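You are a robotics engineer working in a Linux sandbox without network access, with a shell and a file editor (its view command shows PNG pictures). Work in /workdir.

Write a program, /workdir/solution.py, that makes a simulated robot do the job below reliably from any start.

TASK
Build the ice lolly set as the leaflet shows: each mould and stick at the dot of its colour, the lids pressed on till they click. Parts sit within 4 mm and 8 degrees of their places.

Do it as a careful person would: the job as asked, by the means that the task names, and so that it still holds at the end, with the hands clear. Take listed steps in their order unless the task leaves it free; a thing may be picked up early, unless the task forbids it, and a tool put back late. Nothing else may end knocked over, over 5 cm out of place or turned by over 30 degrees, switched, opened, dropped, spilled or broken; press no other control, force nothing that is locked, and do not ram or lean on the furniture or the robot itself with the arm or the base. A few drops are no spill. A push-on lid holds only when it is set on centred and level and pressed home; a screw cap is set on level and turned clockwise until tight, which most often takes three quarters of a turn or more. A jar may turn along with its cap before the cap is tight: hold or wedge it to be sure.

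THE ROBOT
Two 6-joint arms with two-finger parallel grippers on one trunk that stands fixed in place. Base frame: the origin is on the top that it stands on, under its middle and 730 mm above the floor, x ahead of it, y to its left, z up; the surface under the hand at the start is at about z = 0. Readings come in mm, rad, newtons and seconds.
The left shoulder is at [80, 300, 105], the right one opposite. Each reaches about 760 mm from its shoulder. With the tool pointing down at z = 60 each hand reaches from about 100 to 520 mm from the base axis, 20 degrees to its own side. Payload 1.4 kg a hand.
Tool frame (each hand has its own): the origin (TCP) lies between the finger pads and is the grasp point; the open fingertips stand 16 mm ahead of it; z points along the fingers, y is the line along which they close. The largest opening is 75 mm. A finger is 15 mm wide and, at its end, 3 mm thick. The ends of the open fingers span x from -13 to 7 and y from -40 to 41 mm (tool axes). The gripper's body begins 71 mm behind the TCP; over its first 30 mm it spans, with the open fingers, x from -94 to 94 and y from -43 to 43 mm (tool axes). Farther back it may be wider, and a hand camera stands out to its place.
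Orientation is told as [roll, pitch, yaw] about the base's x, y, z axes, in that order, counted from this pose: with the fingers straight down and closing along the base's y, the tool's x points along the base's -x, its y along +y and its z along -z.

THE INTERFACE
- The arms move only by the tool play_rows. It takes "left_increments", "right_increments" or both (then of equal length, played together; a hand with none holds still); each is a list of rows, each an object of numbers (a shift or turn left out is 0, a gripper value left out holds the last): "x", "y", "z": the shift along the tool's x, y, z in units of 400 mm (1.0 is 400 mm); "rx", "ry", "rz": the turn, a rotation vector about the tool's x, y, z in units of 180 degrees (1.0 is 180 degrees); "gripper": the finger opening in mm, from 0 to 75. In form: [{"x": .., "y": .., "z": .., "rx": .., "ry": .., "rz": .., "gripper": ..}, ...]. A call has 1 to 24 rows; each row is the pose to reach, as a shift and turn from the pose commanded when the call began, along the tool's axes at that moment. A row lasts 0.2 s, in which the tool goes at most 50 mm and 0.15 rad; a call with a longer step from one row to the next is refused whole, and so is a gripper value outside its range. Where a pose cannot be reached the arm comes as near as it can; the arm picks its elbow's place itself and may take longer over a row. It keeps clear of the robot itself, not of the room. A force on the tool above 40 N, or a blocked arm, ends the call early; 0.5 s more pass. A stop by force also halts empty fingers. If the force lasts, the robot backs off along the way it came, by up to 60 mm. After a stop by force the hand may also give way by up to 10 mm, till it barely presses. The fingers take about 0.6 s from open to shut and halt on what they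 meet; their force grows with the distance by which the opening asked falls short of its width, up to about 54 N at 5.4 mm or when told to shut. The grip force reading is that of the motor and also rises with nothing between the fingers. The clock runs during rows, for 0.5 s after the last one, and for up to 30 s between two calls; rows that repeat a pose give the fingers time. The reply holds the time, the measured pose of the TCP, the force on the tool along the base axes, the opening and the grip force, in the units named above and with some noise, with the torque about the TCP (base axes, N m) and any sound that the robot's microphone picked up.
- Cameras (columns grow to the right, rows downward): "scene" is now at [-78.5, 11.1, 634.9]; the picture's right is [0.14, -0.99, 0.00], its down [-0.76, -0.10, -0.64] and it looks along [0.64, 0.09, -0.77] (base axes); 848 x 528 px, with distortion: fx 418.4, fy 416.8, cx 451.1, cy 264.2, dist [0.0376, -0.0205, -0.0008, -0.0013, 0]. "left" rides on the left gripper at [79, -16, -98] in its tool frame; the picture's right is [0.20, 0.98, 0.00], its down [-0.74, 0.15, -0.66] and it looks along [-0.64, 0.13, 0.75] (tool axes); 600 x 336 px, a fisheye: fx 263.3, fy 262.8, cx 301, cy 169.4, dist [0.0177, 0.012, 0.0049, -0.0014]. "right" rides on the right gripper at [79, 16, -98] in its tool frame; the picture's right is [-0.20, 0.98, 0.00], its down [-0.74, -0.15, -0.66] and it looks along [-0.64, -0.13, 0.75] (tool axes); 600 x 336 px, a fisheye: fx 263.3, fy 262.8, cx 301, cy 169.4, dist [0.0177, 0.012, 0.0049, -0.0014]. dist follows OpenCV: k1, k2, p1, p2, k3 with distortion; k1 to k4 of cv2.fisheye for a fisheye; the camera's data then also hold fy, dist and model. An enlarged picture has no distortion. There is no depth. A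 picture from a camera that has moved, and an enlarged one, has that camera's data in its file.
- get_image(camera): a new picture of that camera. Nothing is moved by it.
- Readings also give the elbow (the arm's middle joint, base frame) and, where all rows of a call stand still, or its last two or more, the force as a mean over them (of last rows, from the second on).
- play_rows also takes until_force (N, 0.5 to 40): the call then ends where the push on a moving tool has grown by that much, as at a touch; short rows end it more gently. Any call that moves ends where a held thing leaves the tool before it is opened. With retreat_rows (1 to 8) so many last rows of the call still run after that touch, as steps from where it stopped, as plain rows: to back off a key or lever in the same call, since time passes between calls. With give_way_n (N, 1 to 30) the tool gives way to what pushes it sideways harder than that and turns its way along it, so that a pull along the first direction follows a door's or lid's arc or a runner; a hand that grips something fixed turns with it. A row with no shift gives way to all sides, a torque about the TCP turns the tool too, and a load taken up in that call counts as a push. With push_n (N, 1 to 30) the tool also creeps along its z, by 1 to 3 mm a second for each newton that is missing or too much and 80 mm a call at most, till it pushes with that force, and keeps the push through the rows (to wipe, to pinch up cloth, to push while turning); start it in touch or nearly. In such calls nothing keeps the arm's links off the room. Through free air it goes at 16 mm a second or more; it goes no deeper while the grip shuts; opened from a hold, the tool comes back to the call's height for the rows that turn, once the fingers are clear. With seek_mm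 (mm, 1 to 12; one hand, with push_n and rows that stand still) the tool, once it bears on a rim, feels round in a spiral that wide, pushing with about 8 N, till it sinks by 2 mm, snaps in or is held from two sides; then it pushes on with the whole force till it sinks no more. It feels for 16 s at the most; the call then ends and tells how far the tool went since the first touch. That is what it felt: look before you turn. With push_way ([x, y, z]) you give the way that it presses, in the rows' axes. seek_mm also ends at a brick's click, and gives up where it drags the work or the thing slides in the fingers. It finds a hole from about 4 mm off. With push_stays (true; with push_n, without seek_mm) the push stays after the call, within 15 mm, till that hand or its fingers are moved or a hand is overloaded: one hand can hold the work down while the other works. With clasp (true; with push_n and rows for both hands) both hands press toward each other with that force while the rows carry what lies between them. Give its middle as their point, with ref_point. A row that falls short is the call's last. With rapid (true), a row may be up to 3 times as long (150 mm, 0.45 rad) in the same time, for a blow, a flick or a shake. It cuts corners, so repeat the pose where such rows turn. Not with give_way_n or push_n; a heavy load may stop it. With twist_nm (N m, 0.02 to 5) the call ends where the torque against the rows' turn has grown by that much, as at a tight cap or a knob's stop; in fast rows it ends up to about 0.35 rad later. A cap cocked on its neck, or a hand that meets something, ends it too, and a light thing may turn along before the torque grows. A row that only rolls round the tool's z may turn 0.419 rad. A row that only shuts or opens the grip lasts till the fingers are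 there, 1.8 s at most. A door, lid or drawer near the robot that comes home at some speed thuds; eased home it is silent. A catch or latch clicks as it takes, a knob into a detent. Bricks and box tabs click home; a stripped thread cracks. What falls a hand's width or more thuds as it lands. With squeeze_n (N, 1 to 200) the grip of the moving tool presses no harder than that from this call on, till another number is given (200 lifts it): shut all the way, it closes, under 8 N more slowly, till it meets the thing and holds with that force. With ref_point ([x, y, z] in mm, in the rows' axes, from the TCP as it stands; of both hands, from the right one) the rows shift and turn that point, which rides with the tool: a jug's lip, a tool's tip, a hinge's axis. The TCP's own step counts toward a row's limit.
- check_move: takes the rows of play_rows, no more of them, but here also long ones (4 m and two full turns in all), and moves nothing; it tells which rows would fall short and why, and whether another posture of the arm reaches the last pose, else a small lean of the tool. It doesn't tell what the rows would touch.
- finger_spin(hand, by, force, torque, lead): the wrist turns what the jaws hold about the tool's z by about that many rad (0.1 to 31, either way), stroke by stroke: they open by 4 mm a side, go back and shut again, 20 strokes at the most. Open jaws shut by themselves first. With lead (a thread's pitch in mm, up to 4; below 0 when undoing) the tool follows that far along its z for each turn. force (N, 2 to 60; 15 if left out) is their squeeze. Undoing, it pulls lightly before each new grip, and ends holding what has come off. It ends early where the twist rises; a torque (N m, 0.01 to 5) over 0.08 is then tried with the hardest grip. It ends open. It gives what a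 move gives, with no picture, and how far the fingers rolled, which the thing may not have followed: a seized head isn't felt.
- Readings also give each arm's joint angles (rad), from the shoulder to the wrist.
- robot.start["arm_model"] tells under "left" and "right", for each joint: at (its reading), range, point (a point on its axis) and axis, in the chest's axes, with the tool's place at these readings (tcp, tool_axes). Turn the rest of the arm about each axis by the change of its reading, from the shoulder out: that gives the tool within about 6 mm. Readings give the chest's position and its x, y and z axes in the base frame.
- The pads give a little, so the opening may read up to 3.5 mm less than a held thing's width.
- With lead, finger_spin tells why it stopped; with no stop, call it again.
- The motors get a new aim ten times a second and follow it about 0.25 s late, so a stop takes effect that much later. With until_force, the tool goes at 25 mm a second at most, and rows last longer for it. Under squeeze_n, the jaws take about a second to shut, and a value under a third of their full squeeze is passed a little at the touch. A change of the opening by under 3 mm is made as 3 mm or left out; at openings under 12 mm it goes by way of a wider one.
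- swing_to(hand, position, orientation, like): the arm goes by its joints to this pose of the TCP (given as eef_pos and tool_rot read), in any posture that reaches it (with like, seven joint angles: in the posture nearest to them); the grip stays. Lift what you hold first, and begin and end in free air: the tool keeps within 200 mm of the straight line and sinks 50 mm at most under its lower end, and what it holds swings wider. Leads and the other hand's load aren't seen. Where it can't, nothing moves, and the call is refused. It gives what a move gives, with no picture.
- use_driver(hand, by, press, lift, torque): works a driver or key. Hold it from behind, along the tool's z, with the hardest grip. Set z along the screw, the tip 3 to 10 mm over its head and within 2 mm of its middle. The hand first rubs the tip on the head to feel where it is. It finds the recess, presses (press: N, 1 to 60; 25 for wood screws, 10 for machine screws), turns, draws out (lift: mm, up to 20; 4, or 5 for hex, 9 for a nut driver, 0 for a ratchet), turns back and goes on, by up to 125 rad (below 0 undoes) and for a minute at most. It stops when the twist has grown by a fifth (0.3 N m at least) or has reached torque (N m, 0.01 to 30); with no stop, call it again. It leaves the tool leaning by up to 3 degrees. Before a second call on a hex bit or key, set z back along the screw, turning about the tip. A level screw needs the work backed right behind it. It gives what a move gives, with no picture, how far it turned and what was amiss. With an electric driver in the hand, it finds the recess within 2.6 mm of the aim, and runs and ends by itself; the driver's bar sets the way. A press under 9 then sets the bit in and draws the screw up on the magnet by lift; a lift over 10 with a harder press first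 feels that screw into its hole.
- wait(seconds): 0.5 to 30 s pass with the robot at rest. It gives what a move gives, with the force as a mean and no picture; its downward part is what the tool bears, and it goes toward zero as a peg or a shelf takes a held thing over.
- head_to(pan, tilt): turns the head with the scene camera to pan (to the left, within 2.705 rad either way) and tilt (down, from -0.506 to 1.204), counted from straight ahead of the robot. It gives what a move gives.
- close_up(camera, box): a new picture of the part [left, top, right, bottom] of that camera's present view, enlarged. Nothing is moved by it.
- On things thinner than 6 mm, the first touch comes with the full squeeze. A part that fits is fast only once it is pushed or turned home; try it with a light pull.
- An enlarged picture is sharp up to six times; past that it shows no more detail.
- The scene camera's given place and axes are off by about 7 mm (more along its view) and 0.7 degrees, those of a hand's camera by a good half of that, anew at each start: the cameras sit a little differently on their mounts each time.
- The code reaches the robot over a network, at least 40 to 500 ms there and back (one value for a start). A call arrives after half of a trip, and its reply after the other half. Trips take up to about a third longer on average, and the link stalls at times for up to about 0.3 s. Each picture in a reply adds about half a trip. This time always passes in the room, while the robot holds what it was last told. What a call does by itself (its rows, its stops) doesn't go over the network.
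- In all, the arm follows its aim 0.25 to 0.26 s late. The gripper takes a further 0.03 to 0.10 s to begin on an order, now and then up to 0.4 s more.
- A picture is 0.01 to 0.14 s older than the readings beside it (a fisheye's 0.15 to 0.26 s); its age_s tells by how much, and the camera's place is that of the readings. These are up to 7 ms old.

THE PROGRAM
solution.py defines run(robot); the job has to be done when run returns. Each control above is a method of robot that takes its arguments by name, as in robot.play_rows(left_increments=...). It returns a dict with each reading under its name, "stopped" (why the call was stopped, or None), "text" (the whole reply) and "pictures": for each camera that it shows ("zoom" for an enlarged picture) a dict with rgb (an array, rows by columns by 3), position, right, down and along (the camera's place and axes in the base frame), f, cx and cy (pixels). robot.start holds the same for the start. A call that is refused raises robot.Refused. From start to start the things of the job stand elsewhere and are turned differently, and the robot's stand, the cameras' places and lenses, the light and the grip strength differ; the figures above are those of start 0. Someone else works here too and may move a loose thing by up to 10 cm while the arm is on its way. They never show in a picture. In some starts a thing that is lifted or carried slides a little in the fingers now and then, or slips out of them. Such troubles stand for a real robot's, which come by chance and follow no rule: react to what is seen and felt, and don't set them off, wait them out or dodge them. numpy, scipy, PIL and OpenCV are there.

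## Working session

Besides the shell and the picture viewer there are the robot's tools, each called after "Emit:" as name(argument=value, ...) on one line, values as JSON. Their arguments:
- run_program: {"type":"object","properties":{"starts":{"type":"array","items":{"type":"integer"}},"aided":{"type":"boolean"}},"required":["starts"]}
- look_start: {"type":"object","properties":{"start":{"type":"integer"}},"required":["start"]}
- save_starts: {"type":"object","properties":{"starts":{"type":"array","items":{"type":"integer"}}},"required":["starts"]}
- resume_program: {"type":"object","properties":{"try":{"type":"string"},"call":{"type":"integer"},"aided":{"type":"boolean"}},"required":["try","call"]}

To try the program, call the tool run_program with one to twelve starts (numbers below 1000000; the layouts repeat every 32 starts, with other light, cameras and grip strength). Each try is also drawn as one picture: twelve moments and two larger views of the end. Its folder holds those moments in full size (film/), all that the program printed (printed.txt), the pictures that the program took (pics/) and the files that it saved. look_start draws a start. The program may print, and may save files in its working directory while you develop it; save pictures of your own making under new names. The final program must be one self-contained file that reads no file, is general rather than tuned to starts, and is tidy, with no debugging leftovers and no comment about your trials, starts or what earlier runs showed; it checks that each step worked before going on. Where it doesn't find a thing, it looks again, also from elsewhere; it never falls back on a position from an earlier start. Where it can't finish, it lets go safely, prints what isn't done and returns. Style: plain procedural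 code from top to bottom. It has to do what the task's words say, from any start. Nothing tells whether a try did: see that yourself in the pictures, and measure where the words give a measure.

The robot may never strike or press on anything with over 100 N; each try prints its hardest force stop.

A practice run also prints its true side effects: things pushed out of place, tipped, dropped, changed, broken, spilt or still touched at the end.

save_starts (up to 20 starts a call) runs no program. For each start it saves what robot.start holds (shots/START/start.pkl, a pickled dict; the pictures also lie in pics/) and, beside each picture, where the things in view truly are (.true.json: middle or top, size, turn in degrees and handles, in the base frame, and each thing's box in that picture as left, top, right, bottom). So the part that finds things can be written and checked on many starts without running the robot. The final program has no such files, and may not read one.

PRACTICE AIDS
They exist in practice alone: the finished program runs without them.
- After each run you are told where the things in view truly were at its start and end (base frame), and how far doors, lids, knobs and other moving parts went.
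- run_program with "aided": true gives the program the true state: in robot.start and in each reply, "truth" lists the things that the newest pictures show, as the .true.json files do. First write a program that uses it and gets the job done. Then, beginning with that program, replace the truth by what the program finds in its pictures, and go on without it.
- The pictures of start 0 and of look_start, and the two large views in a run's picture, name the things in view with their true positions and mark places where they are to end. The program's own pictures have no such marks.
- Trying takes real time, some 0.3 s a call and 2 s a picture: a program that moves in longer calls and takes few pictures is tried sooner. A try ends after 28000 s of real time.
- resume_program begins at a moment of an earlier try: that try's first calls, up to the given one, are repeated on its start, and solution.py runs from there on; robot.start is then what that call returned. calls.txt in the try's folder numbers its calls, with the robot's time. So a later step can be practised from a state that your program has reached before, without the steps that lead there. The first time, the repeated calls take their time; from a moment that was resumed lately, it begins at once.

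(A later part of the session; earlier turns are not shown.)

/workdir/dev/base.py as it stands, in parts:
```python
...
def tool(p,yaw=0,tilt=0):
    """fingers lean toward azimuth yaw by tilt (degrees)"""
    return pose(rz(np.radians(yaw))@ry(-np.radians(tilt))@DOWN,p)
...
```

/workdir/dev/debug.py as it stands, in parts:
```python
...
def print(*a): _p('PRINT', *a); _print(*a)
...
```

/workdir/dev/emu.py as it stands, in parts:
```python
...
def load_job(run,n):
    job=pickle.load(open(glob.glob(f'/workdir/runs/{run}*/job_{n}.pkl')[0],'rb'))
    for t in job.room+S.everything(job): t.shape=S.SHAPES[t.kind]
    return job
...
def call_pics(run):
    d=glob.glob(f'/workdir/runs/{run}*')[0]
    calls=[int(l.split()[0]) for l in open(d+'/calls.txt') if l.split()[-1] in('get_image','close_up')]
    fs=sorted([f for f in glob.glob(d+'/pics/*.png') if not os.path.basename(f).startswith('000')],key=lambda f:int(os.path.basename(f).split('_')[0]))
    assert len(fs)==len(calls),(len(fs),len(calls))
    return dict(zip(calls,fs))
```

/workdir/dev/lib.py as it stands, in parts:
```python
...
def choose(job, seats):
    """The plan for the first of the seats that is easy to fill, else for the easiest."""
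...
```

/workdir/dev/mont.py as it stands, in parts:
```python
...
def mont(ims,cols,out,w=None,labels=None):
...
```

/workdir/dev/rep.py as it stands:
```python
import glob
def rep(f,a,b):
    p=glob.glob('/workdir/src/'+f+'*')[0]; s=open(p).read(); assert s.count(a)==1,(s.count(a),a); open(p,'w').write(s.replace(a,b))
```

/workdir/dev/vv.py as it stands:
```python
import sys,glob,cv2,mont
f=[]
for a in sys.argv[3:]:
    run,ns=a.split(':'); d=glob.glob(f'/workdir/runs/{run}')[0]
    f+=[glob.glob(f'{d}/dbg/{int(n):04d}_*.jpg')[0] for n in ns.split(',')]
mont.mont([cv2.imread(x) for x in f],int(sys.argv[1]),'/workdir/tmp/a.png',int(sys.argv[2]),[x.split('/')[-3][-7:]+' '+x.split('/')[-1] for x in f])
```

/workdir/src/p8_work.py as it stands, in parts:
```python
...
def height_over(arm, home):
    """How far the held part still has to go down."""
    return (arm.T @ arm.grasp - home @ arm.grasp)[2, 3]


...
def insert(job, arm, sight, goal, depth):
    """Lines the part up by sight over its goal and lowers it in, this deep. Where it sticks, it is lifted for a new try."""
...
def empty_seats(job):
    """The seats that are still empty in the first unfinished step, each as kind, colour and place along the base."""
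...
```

```bash
cd /workdir; sed -n 191,256p runs/059_start154/log.txt | cut -c1-250; ls runs/059_start154/dbg | grep jpg | awk -F_ '$1>=318 && $1<=400' | tr '\n' ' '
```

```text
[286 300s 331r] PLAN green mould [403.3 422.8  37.5] yaw -190.6 tilt 0.0 m 1.00/173 x -100 left cost 2.7 skew 0 tilt 23 ['22 [ 0.   6.2 77.8] [ 0.  -0.4 -0.9]'] 
[286 300s 331r]     route left 62 gaps 30 9 9 [0.3 0.3 1.5 1.2 0.3 1.1]
[289 308s 334r]     settle (3, 2) x 1 z 114.8 left [-0.8 -0.7  1.2] 0.2deg F [4.7 0.6 1.2]
[291 308s 336r]   look come_to hand [ 1.1 -0.8 -1.2 -0.2 -0.3  0.1] | [-0.8 -0.5  0.   0.1  0.  -0.3] | mould 0.98/343
[292 309s 336r]     settle (1.5, 3) x 1 z 101.8 left [-0.9  0.1 -1.1] 0.2deg F [2.6 1.1 0.1]
[294 311s 337r]     settle (1.1, 4) x 2 z 77.8 left [-0.8 -0.4 -0.2] 0.2deg F [-0.2  0.   0.9]
[295 313s 338r]     fingers 0 45 -> 21.1 41.0
[298 315s 341r]   look see_held hand [ 3.  -0.9 -0.7  0.  -0.5  0.2] | [-1.7  1.   1.6  0.1 -0.7  0.3] | mould 0.95/354
[298 315s 341r]     route left 77 gaps 12 12 23 [-0.6  0.3  1.3  1.2  0.2  0.5]
[302 322s 350r]   stand [-0.   0.1  0.   0.   0.  -0. ] 0.42
[304 322s 353r]   look aim hand [-1.4 -0.5 -0.7 -0.1 -0.2  0.1] | [ 0.2 -0.1 -0.4  0.   0.1  0.1] [-0.1 -0.1  0.   0.  -0.   0. ] | mould 0.81/189 base 0.70/391 frame 0.94/47 deck 0.95/972 mould 0.83/243
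[305 324s 354r]     settle (2, 2) x 1 z 160.1 left [-0.3 -1.  -0.5] 0.1deg F [ 1.4 -1.2  2.2]
[306 325s 354r]     settle (1.2, 3) x 1 z 151.1 left [-0.  -0.2  0.6] 0.2deg F [ 1.9 -1.1  0.9]
[308 325s 356r]   look aim hand [-0.2  0.1 -0.5  0.1 -0.   0.1] | [-0.1 -0.   0.1 -0.  -0.1 -0. ] [ 0. -0.  0.  0. -0. -0.] | mould 0.82/171 base 0.64/436 frame 1.00/51 deck 0.93/929 mould 0.83/255
[311 328s 358r]     settle (0.9, 7) x 3 z 148.2 left [-0.4  0.1 -0.3] 0.2deg F [-2.7  2.4 -2. ]
[312 329s 359r]     settle (1.2, 2) x 1 z 130.7 left [-0.3 -0.   1.2] 0.1deg F [ 3.  -3.6  0.8]
[313 330s 359r]     settle (1.2, 2) x 1 z 117.7 left [-1.   0.4 -1.1] 0.1deg F [ 3.4 -3.1  1.1]
[315 332s 361r]     settle (1.2, 2) x 2 z 104.7 left [-1.   0.4  0.6] 0.2deg F [-2.8  2.9 -3.4]
[317 333s 362r]     settle (1.2, 2) x 2 z 88.7 left [-1.3  1.6 -2.5] 0.5deg F [ 1.2 -0.8  3.5]
[319 335s 364r]     press 4 moved [-0.2  0.2 -0.2] high -68.1 clicks 0
[320 336s 364r]     fingers 31.0 -> 31.0 0.0
[323 338s 367r]   look place hand [ 0.3  0.9 -0.6  0.   0.   0.2] | [-0.9 -1.6  0.6 -1.6  0.4  0. ] | mould 0.76/166 deck 0.87/794
[323 338s 367r] PLACED green mould [377.3  86.3  50.1] yaw 88.2 tilt 1.6 m 0.76/166 off [ 2.2 -1.6  0.6]
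[325 338s 370r] PLAN yellow mould [461.1 463.   37.5] yaw -211.6 tilt 0.0 m 0.89/184 x 20 left cost 5.5 skew 0 tilt 67 ['22 [ 0.  12.1 70.9] [ 0.  -0.9 -0.4]'] 
[325 338s 371r]     route left 61 gaps 30 3 3 [ 0.1  0.1  2.1 -0.1  0.8  0.5]
[328 348s 374r]     settle (3, 2) x 1 z 107.9 left [-0.  -0.4 -0.9] 0.5deg F [-0.4 -0.5  1.9]
[330 348s 376r]   look come_to hand [ 3.7  0.1  0.3 -0.2 -0.1 -0. ] | [1.8 1.5 0.1 0.  0.3 2.6] | mould 0.98/182
[332 350s 377r]     settle (1.5, 3) x 2 z 95.1 left [-0.2  1.2  0.4] 0.3deg F [-2.1 -0.4 -0.5]
[336 353s 378r]     settle (1.1, 4) x 4 z 71.1 left [-0.2  0.4  0.1] 0.1deg F [ 3.   0.4 -0.5]
[337 355s 379r]     fingers 0 45 -> 21.4 40.8
[340 357s 383r]   look see_held hand [-0.8  0.8 -2.2 -0.1 -0.1  0.1] | [-3.3  1.2 -0.4  0.9  2.2  0. ] | mould 0.85/290
[340 357s 385r]     route left 92 gaps 3 3 20 [-1.1  0.2  1.9  0.2  1.   0.6]
[344 368s 394r] FAILED yellow mould [376.8 -28.2 124. ] yaw 88.6 tilt 0.8 m 0.85/290 off [-3.4  0.9 74.5]
[344 368s 394r] PRINT Trying again: the stand is not to be seen
[347 370s 397r]   look see_held hand [ 0.  -0.1 -0.9 -0.1 -0.   0. ] | [-0.2  0.1  0.3 -3.2  0.6 -1.3] | mould 0.94/206
[347 370s 397r]     route left 3 gaps 15 15 20 [-1.1  0.1  1.9  0.1  0.9  0.5]
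[350 371s 400r]   stand [ 0.  -0.1 -0.   0.   0.   0. ] 0.40
[352 371s 402r]   look aim hand [-0.7 -2.2 -0.6 -0.1 -0.1 -0.2] | [-0.   0.   0.1 -0.1  0.2 -0.1] [-0.3 -0.  -0.  -0.  -0.   0.1] | mould 0.95/207 base 0.74/79 deck 1.00/173 mould 0.53/36 mould 0.80/119
[353 372s 403r]     settle (2, 2) x 1 z 149.6 left [ 0.3  1.8 -1.6] 0.6deg F [-0.6 -0.4  1.7]
[354 373s 403r]     settle (1.2, 3) x 1 z 140.6 left [ 1.   0.4 -0.3] 0.3deg F [-0.4  2.4  0.5]
[356 373s 405r]   look aim hand [ 0.2  0.4 -0.6 -0.  -0.2  0.2] | [-0.  -0.  -0.  -0.   0.2  0. ] [ 0.3  0.  -0.  -0.   0.  -0. ] | mould 0.88/220 base 0.76/82 deck 0.96/243 mould 0.67/40 mould 0.78/109
[357 375s 406r]     settle (0.9, 7) x 1 z 137.5 left [ 0.4  0.3 -0.3] 0.1deg F [ 0.5 -1.8  1.8]
[359 376s 408r]     settle (1.2, 2) x 2 z 120.0 left [-0.2  1.  -2. ] 0.3deg F [-0.5 -0.9  1.2]
[360 377s 408r]     settle (1.2, 2) x 1 z 107.0 left [ 0.3 -0.3  1.2] 0.5deg F [-1.3 -0.7  1.9]
[362 379s 410r]     settle (1.2, 2) x 2 z 94.0 left [-2.7  1.7 -7.9] 1.4deg F [-2.1  1.1  4.4]
[364 381s 412r]     press 4 moved [-1.3  2.3 -2.6] high -49.3 clicks 0
[366 385s 415r]     press 8 moved [-0.8  0.4 -3.3] high -52.6 clicks 0
[368 386s 417r]     settle (1.2, 2) x 2 z 78.0 left [ -4.9   0.9 -13.9] 2.9deg F [-1.7 -1.   5.1]
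[370 388s 419r]     press 4 moved [-1.1  0.7 -0.4] high -57.0 clicks 0
[372 392s 422r]     press 8 moved [-2.2  0.8 -6.4] high -63.7 clicks 0
[374 397s 427r]     press 13 moved [-0.3  0.2 -1.9] high -65.7 clicks 0
[377 400s 432r]   look aim hand [ 0.9  1.9 -0.2  0.   0.1  0.1] | [ 0.2 -0.3 -0.3 -0.1 -0.7  0.4] [-0.8 -0.9 -0.   0.   0.  -0. ] | mould 0.82/224 base 0.25/79 deck 0.21/234 mould 0.59/40 mould 0.16/122
[377 400s 432r] FAILED yellow mould [373.5 -31.5 119. ] yaw 86.9 tilt 0.9 m 0.82/224 off [ 0.8 -1.4 69.5]
[377 400s 432r] PRINT Trying again: the seat of the yellow mould is not as it was
[380 402s 435r]   look see_held hand [ 0.  -0.1 -0.6 -0.1  0.   0. ] | [ 0.2 -0.  -0.2  0.  -0.3 -0.1] | mould 0.84/201
[380 402s 435r]     route left 2 gaps 14 14 20 [-1.1  0.1  1.9  0.1  0.9  0.5]
[383 402s 439r] FAILED yellow mould [373.  -31.7 118. ] yaw 87.4 tilt 0.8 m 0.84/201 off [ 2.5  1.3 68.5]
[383 402s 439r] PRINT Trying again: the stand is not to be seen
[386 404s 441r]   look see_held hand [ 0.1 -0.2 -0.7 -0.1 -0.   0. ] | [ 0.2 -0.  -0.3  0.3 -0.8  0.2] | mould 0.84/202
[386 404s 447r]     route left 68 gaps 15 15 45 [-1.   0.2  2.  -0.1 -0.9 -0.5]
[391 419s 455r]     settle (1.5, 3) x 3 z 73.8 left [ 1.4 -2.   1.7] 0.5deg F [-0.6  1.3 -0.8]
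[394 421s 456r]     settle (1, 3) x 3 z 65.8 left [-2.   3.6 -4.6] 1.1deg F [ 0.4 -0.7  2.8]
[395 422s 457r]     fingers 31.0 -> 31.0 0.0
[398 424s 460r]   look leave hand [ 0.2  1.8 -2.9  0.1 -0.4  0.1] | [ 3.1 -3.2  0.   0.8  0.9 -2.2] | mould 0.89/330
[400 424s 462r] PLAN yellow mould [ 211.5 -149.1   37.5] yaw -19.5 tilt 1.2 m 0.89/330 x 20 right cost 2.1 skew 0 tilt 20 ['40 [-6.5  0.  79.4] [ 0.4  0.  -0.9]'] 
[400 424s 462r]     route left 61 gaps 20 20 27 [ 0.  -0.6  1.2  1.4  0.   0. ]
0323_place.jpg 0330_come_to.jpg 0340_see_held.jpg 0347_see_held.jpg 0352_aim.jpg 0356_aim.jpg 0377_aim.jpg 0380_see_held.jpg 0386_see_held.jpg 0398_leave.jpg 
```

```bash
cd /workdir; python3 dev/vv.py 1 1500 059_start154:356,377,380; cp tmp/a.png tmp/b.png; python3 - <<'P'
import sys; sys.path.insert(0,'dev')
from emu import *
P=call_pics('059_start154'); print([k for k in P if 340<k<430])
mont.mont([cv2.imread(P[k]) for k in (344,383,415 if 415 in P else 414,420)],2,'/workdir/tmp/a.png',800,['344','383','415','420'])
P
```

```text
[343, 344, 346, 347, 349, 350, 351, 352, 355, 356, 376, 377, 379, 380, 382, 383, 385, 386, 397, 398, 399, 400, 404, 405, 411, 412, 414, 415, 417, 418, 419, 420, 422, 423, 425, 426, 427, 428]
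```

View /workdir/tmp/b.png

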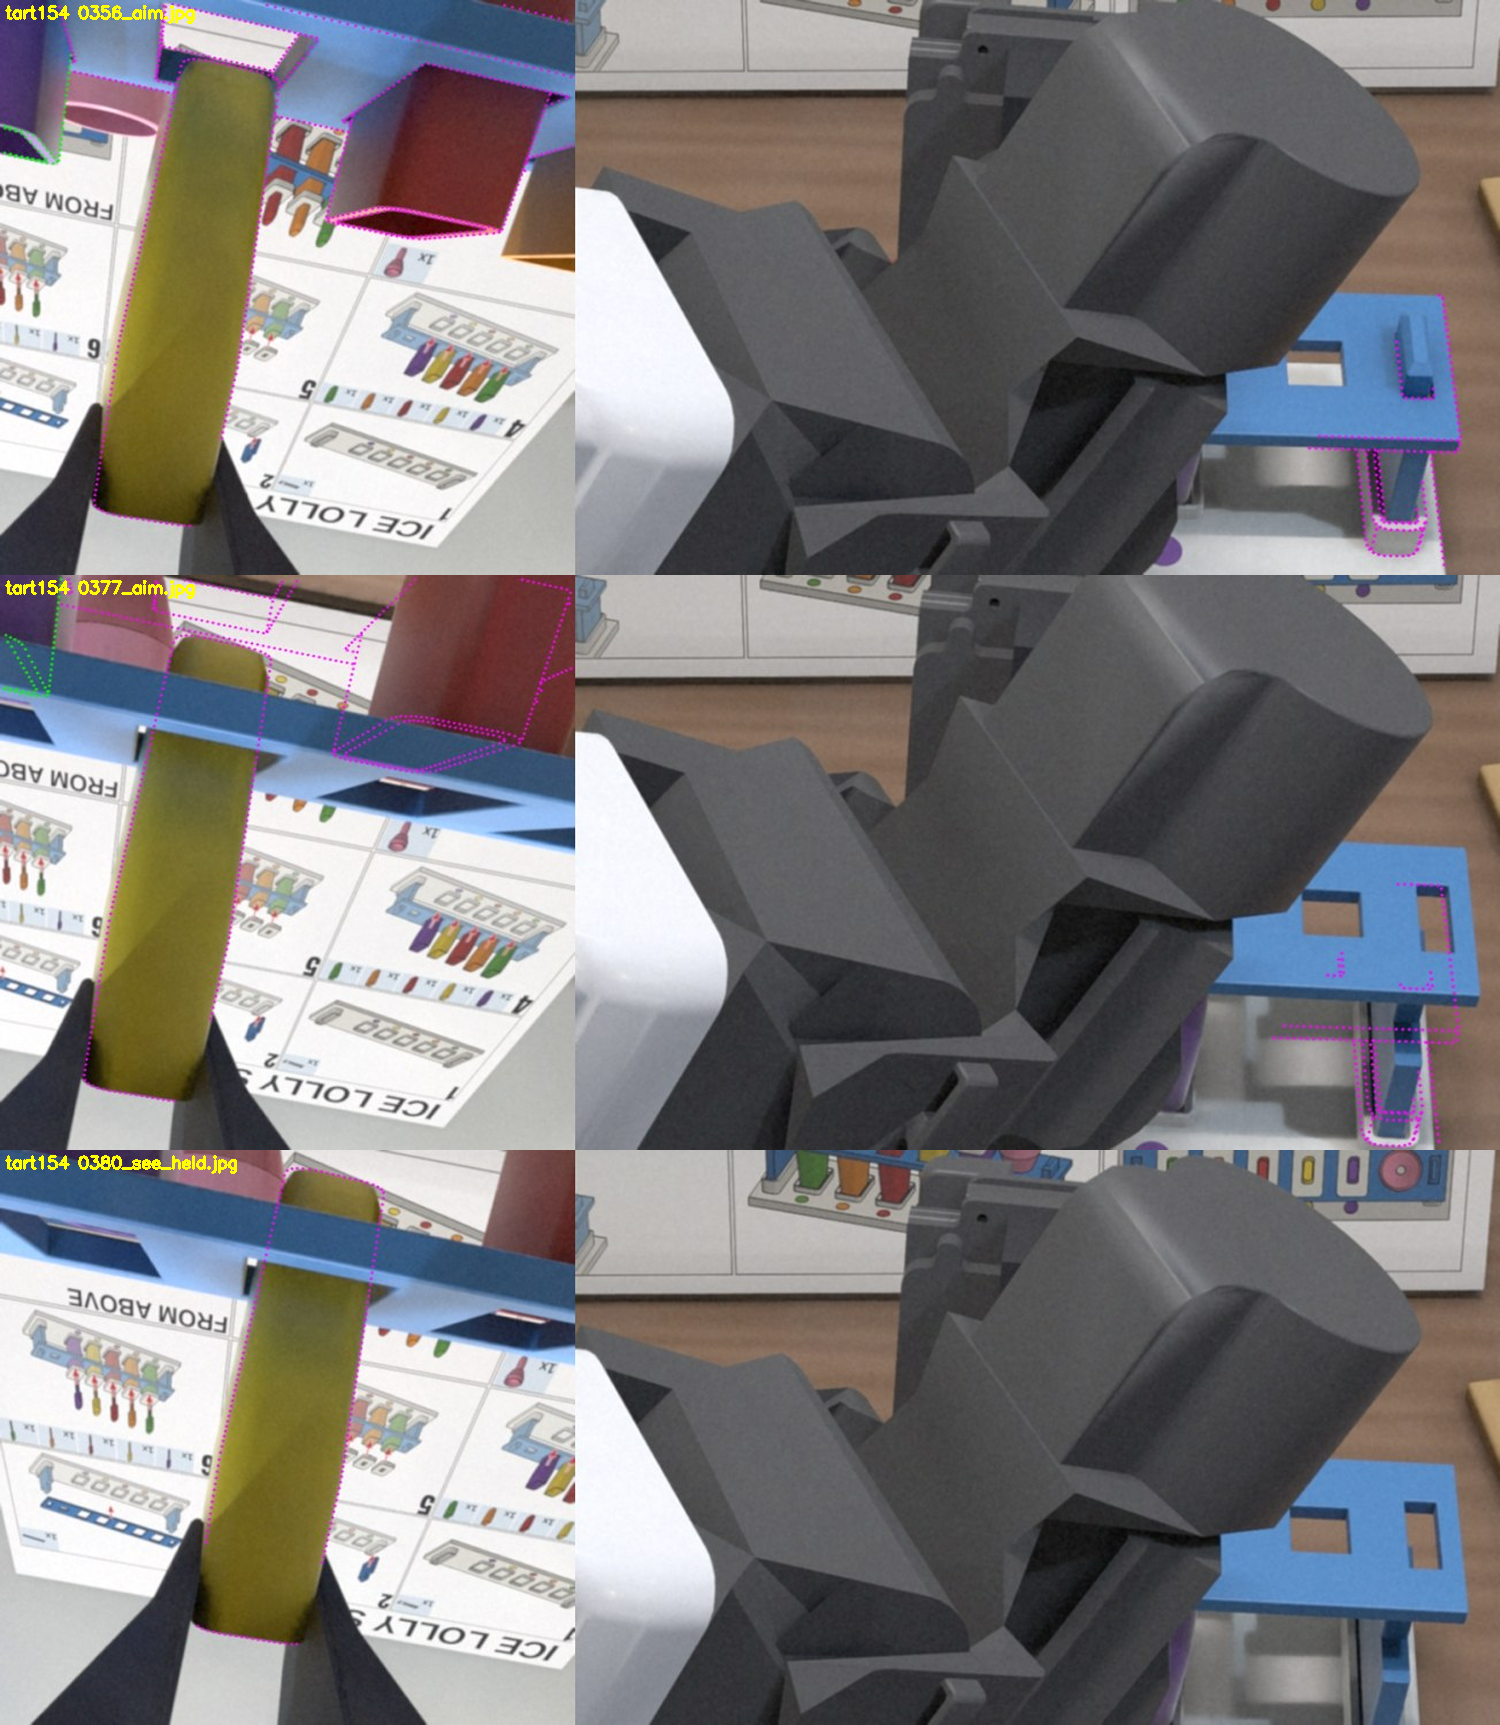

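View /workdir/tmp/a.png

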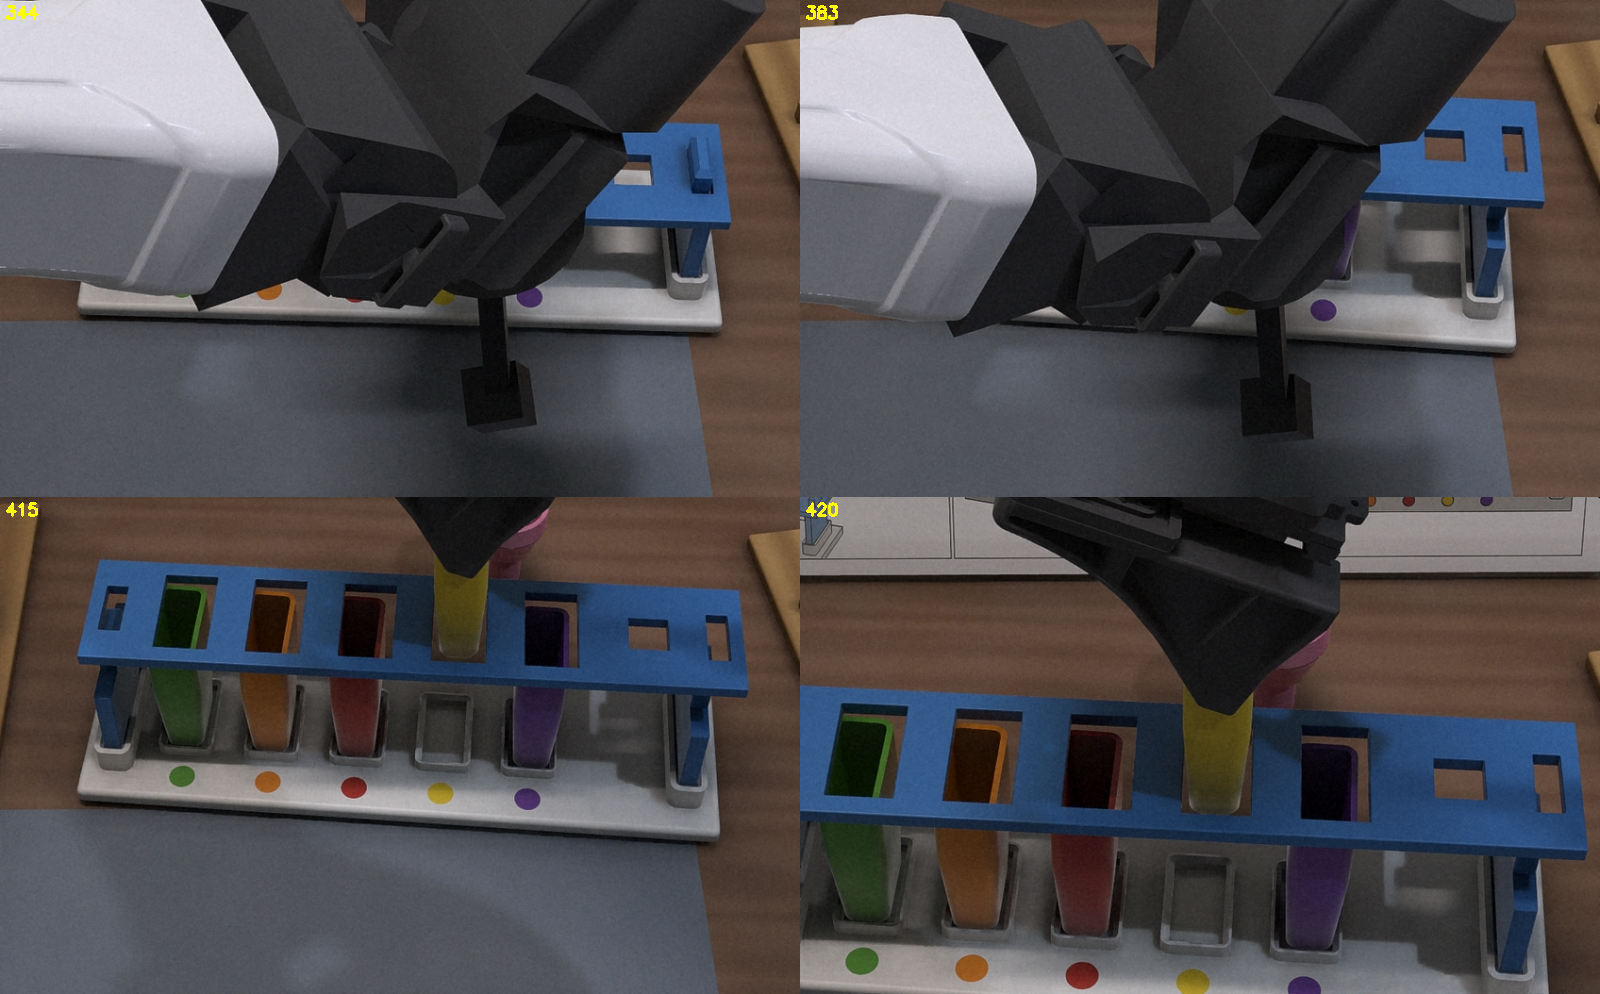

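```bash
cd /workdir; cat > dev/f6.py <<'P'
import glob,re,sys,numpy as np
rows=[]
for f in sorted(sum([glob.glob(f'/workdir/runs/{r}_*/log.txt') for r in sys.argv[2:]],[])):
    cur=None; L=open(f).read().split('\n'); first=set()
    for i,l in enumerate(L):
        m=re.search(r'PLAN (\w+) (\w+) .* x (\S+) (\w+) cost (\S+)',l)
        if m:
            g=re.findall(r"'(\d+) \[([^\]]*)\] \[([^\]]*)\]'",l)[-1]; z=np.array(g[2].split(),float); p=np.array(g[1].split(),float)
            cur=dict(run=f.split('/')[-2],n=int(l[1:].split()[0]),kind=m.group(2),colour=m.group(1),x=m.group(3),cost=float(m.group(5)),w=g[0],tilt=np.degrees(np.arctan2(np.hypot(z[0],z[1]),abs(z[2]))),h=p[2],press=[],aims=0,res=None,meet='meet' in l)
            if cur['x']!='None' and cur['kind']==sys.argv[1] and (cur['colour'],cur['x']) not in first: rows.append(cur); first.add((cur['colour'],cur['x']))
        if cur and cur['res'] is None:
            m=re.search(r'press (\d+) .*high (\S+)',l)
            if m and m.group(2)!='None': cur['press'].append((int(m.group(1)),round(float(m.group(2))+81)))
            cur['aims']+='settle (2, 2)' in l
            if 'PLACED' in l: cur['res']='ok'
            if 'PRINT' in l: cur['res']=l.split('again:')[-1]
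rows=[r for r in rows if r['aims']]
for a,b in ((0,15),(15,25),(25,35),(35,45),(45,55),(55,65),(65,100)):
    R=[r for r in rows if a<=r['tilt']<b]
    if R: print(a,b,len(R),'hard',sum(any(p[0]>4 for p in r['press']) for r in R),'retry',sum(r['aims']>1 for r in R),'fail',sum(r['res']!='ok' for r in R))
for r in rows:
    if r['aims']>1 or r['res']!='ok' or r['tilt']>55: print(r['run'],r['n'],r['colour'],r['x'],r['cost'],r['w'],round(r['tilt']),r['h'],'meet'*r['meet'],r['aims'],r['press'][:12],r['res'])
P
python3 dev/f6.py mould 048 049 052 056 059
```

```text
0 15 5 hard 0 retry 0 fail 0
15 25 73 hard 2 retry 0 fail 0
25 35 97 hard 5 retry 1 fail 2
35 45 60 hard 6 retry 1 fail 0
45 55 41 hard 5 retry 0 fail 0
55 65 5 hard 2 retry 0 fail 0
65 100 2 hard 2 retry 0 fail 0
048_start86 283 green -100 3.4 40 37 79.2  2 [(4, 16), (8, 16), (13, 16)] ok
048_start90 319 yellow 20 5.1 22 66 70.2  1 [(4, 29), (4, 26), (8, 16), (13, 14)] ok
048_start92 312 green -100 5.0 40 61 72.3  1 [] ok
049_start123 292 red -20 5.8 22 29 75.9 meet 1 []  the red mould is not in its place
049_start124 341 green -100 5.1 40 61 72.2  1 [] ok
052_start128 347 green -100 5.0 40 61 72.0  1 [] ok
052_start134 346 red -20 5.9 40 66 71.1  1 [(4, 14), (8, 14), (13, 14)] ok
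052_start138 270 yellow 20 4.1 22 61 72.3  1 [(4, 13), (8, 12)] ok
059_start153 194 purple 60 3.3 40 29 77.1  3 [(4, 67), (8, 67), (4, 68), (8, 67), (4, 67), (8, 66)]  the purple mould does not go in
059_start160 353 green -100 4.9 40 61 72.0  1 [(4, 14), (8, 13), (13, 13)] ok
```

```bash
cd /workdir; python3 - <<'P'
import sys; sys.path.insert(0,'dev')
from rep import rep
rep('p8','''    """Lowers the part in stages, with a light push wherever it sticks. A stick that binds in its slot is left to slide home."""''',
'''    """Lowers the part in stages, with a light push wherever it sticks; says whether it can be let go.

    What binds deep in its seat is left to slide home, as pulling it out would lift what it sits in.
    """''')
rep('p8','''        if height_over(arm, home) > height + 3:
            return False
    return True''','''        if height_over(arm, home) > height + 3:
            return height_over(arm, home) < 0.4 * depth
    return True''')
P
cat dev/d1.py; cat > dev/d9.py <<'P'
from emu import *
job=load_job(sys.argv[1],int(sys.argv[2])); seats=S.empty_seats(job); print(seats)
def show(p):
    if p.cost==np.inf: return 'none'
    f=lambda g:f"w{g.width:.0f} tilt {np.degrees(np.arccos(abs(g.tool[2,2]))):.0f} z{g.tool[2,3]:.0f}"
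    return f"{p.cost:.1f} {p.arm.hand} x {p.x} {f(p.grip)} "+('meet '+f(p.second) if p.meeting is not None else '')
old=S.cheapest
def ch(plans):
    print('   ',[show(p) for p in sorted(plans,key=lambda p:p.cost)[:8]]); return old(plans)
S.cheapest=ch
print(show(S.choose(job,seats)))
P
python3 dev/d9.py 059_start154 323 | cut -c1-600
```

```text
from emu import *
def load(k,d='jobs'):
    job=pickle.load(open(f'/workdir/tmp/{d}/{k}.pkl','rb'))
    for t in job.room+S.everything(job): t.shape=S.SHAPES[t.kind]
    for a in job.arms.values(): a.doubt=0
    return job
if __name__=='__main__':
  for k in eval(sys.argv[1]):
    job=load(k,'jobs2'); t0=time.time(); out=[]; notes=[]
    while S.empty_seats(job):
        seats=S.empty_seats(job)
        try: p=S.choose(job,seats)
        except S.Stuck as e:
            kind,c,x=seats[0]; L=[t for t in S.loose_parts(job) if (t.kind,t.colour)==(kind,c)]
            if not L: notes.append(f'MISSING {c} {kind}'); job.parts.append(S.thing(kind,c,np.eye(4))); L=job.parts[-1:]
            else: notes.append('NONE '+say(L[0]))
            L[0].seat=x; L[0].T=S.drawn_pose(job,kind,x); out.append(kind[0]+'X'); continue
        if hasattr(p,'shift'): notes.append(f'DRAG {p.arm.hand} {p.cost:.1f} '+say(p.item)); p.item.T=p.shift@p.item.T; continue
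        tag=('h' if p.meeting is not None else 't' if p.x is None else '')+(f's{np.degrees(S.gap_between(p.grip.tool,p.grip.coming)[1]):.0f}' if S.gap_between(p.grip.tool,p.grip.coming)[1]>0.01 else '')
        out.append(f'{p.item.kind[0]}{p.arm.hand[0].upper()}{p.cost:.1f}{tag}')
        if p.cost>7 or p.x is None: notes.append(f'{p.cost:.1f}{tag} '+say(p.item))
        x=p.x if p.x is not None else S.seat_for(job,p.item)
        p.item.seat=x; p.item.T=S.drawn_pose(job,p.item.kind,x)
    print(k,' '.join(out),f'{time.time()-t0:.0f}s',flush=True)
    for n in notes: print('      ',n,flush=True)
[('mould', 'yellow', 20)]
    ['5.5 left x 20 w22 tilt 67 z71 ']
    ['5.5 left x 20 w22 tilt 67 z71 ']
    ['5.5 left x 20 w22 tilt 67 z71 ']
    ['5.7 left x 20 w22 tilt 68 z70 ', '8.5 left x None w22 tilt 56 z60 ']
    ['5.7 left x 20 w22 tilt 68 z70 ', '8.5 left x None w22 tilt 56 z60 ']
    ['5.5 left x 20 w22 tilt 67 z71 ', '5.7 left x 20 w22 tilt 68 z70 ']
    ['5.5 left x 20 w22 tilt 67 z71 ', '5.7 left x 20 w22 tilt 68 z70 ']
5.5 left x 20 w22 tilt 67 z71 
```

```bash
cd /workdir; ls; wc -l src/*.py; cat dev/b.sh; ls runs | tail -20
```

```text
dev
pics
runs
shots
solution.py
src
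src_bak1
src_bak2
src_bak3
src_bak4
src_bak5
src_bak6
src_bak7
src_bak8
src_bak9
start0
tmp
    97 src/p1_geometry.py
   196 src/p2_shapes.py
   169 src/p3_arm.py
   262 src/p4_vision.py
   389 src/p5_survey.py
   281 src/p6_motion.py
   243 src/p7_plan.py
   559 src/p8_work.py
  2196 total
#!/bin/bash
cd /workdir; echo "${1:-{\}}" > dev/cfg.json; python3 - <<'P'
import glob,ast
s=''.join(open(f).read() for f in sorted(glob.glob('src/p*.py')))+open('dev/debug.py').read().replace('CFGTEXT',open('dev/cfg.json').read().strip())
ast.parse(s); open('solution.py','w').write(s)
P
cat dev/cfg.json
056_start145
056_start146
056_start147
056_start148
056_start161
056_start169
057_start141
058_start141
059_start149
059_start150
059_start151
059_start152
059_start153
059_start154
059_start155
059_start157
059_start158
059_start159
059_start160
059_start180
```

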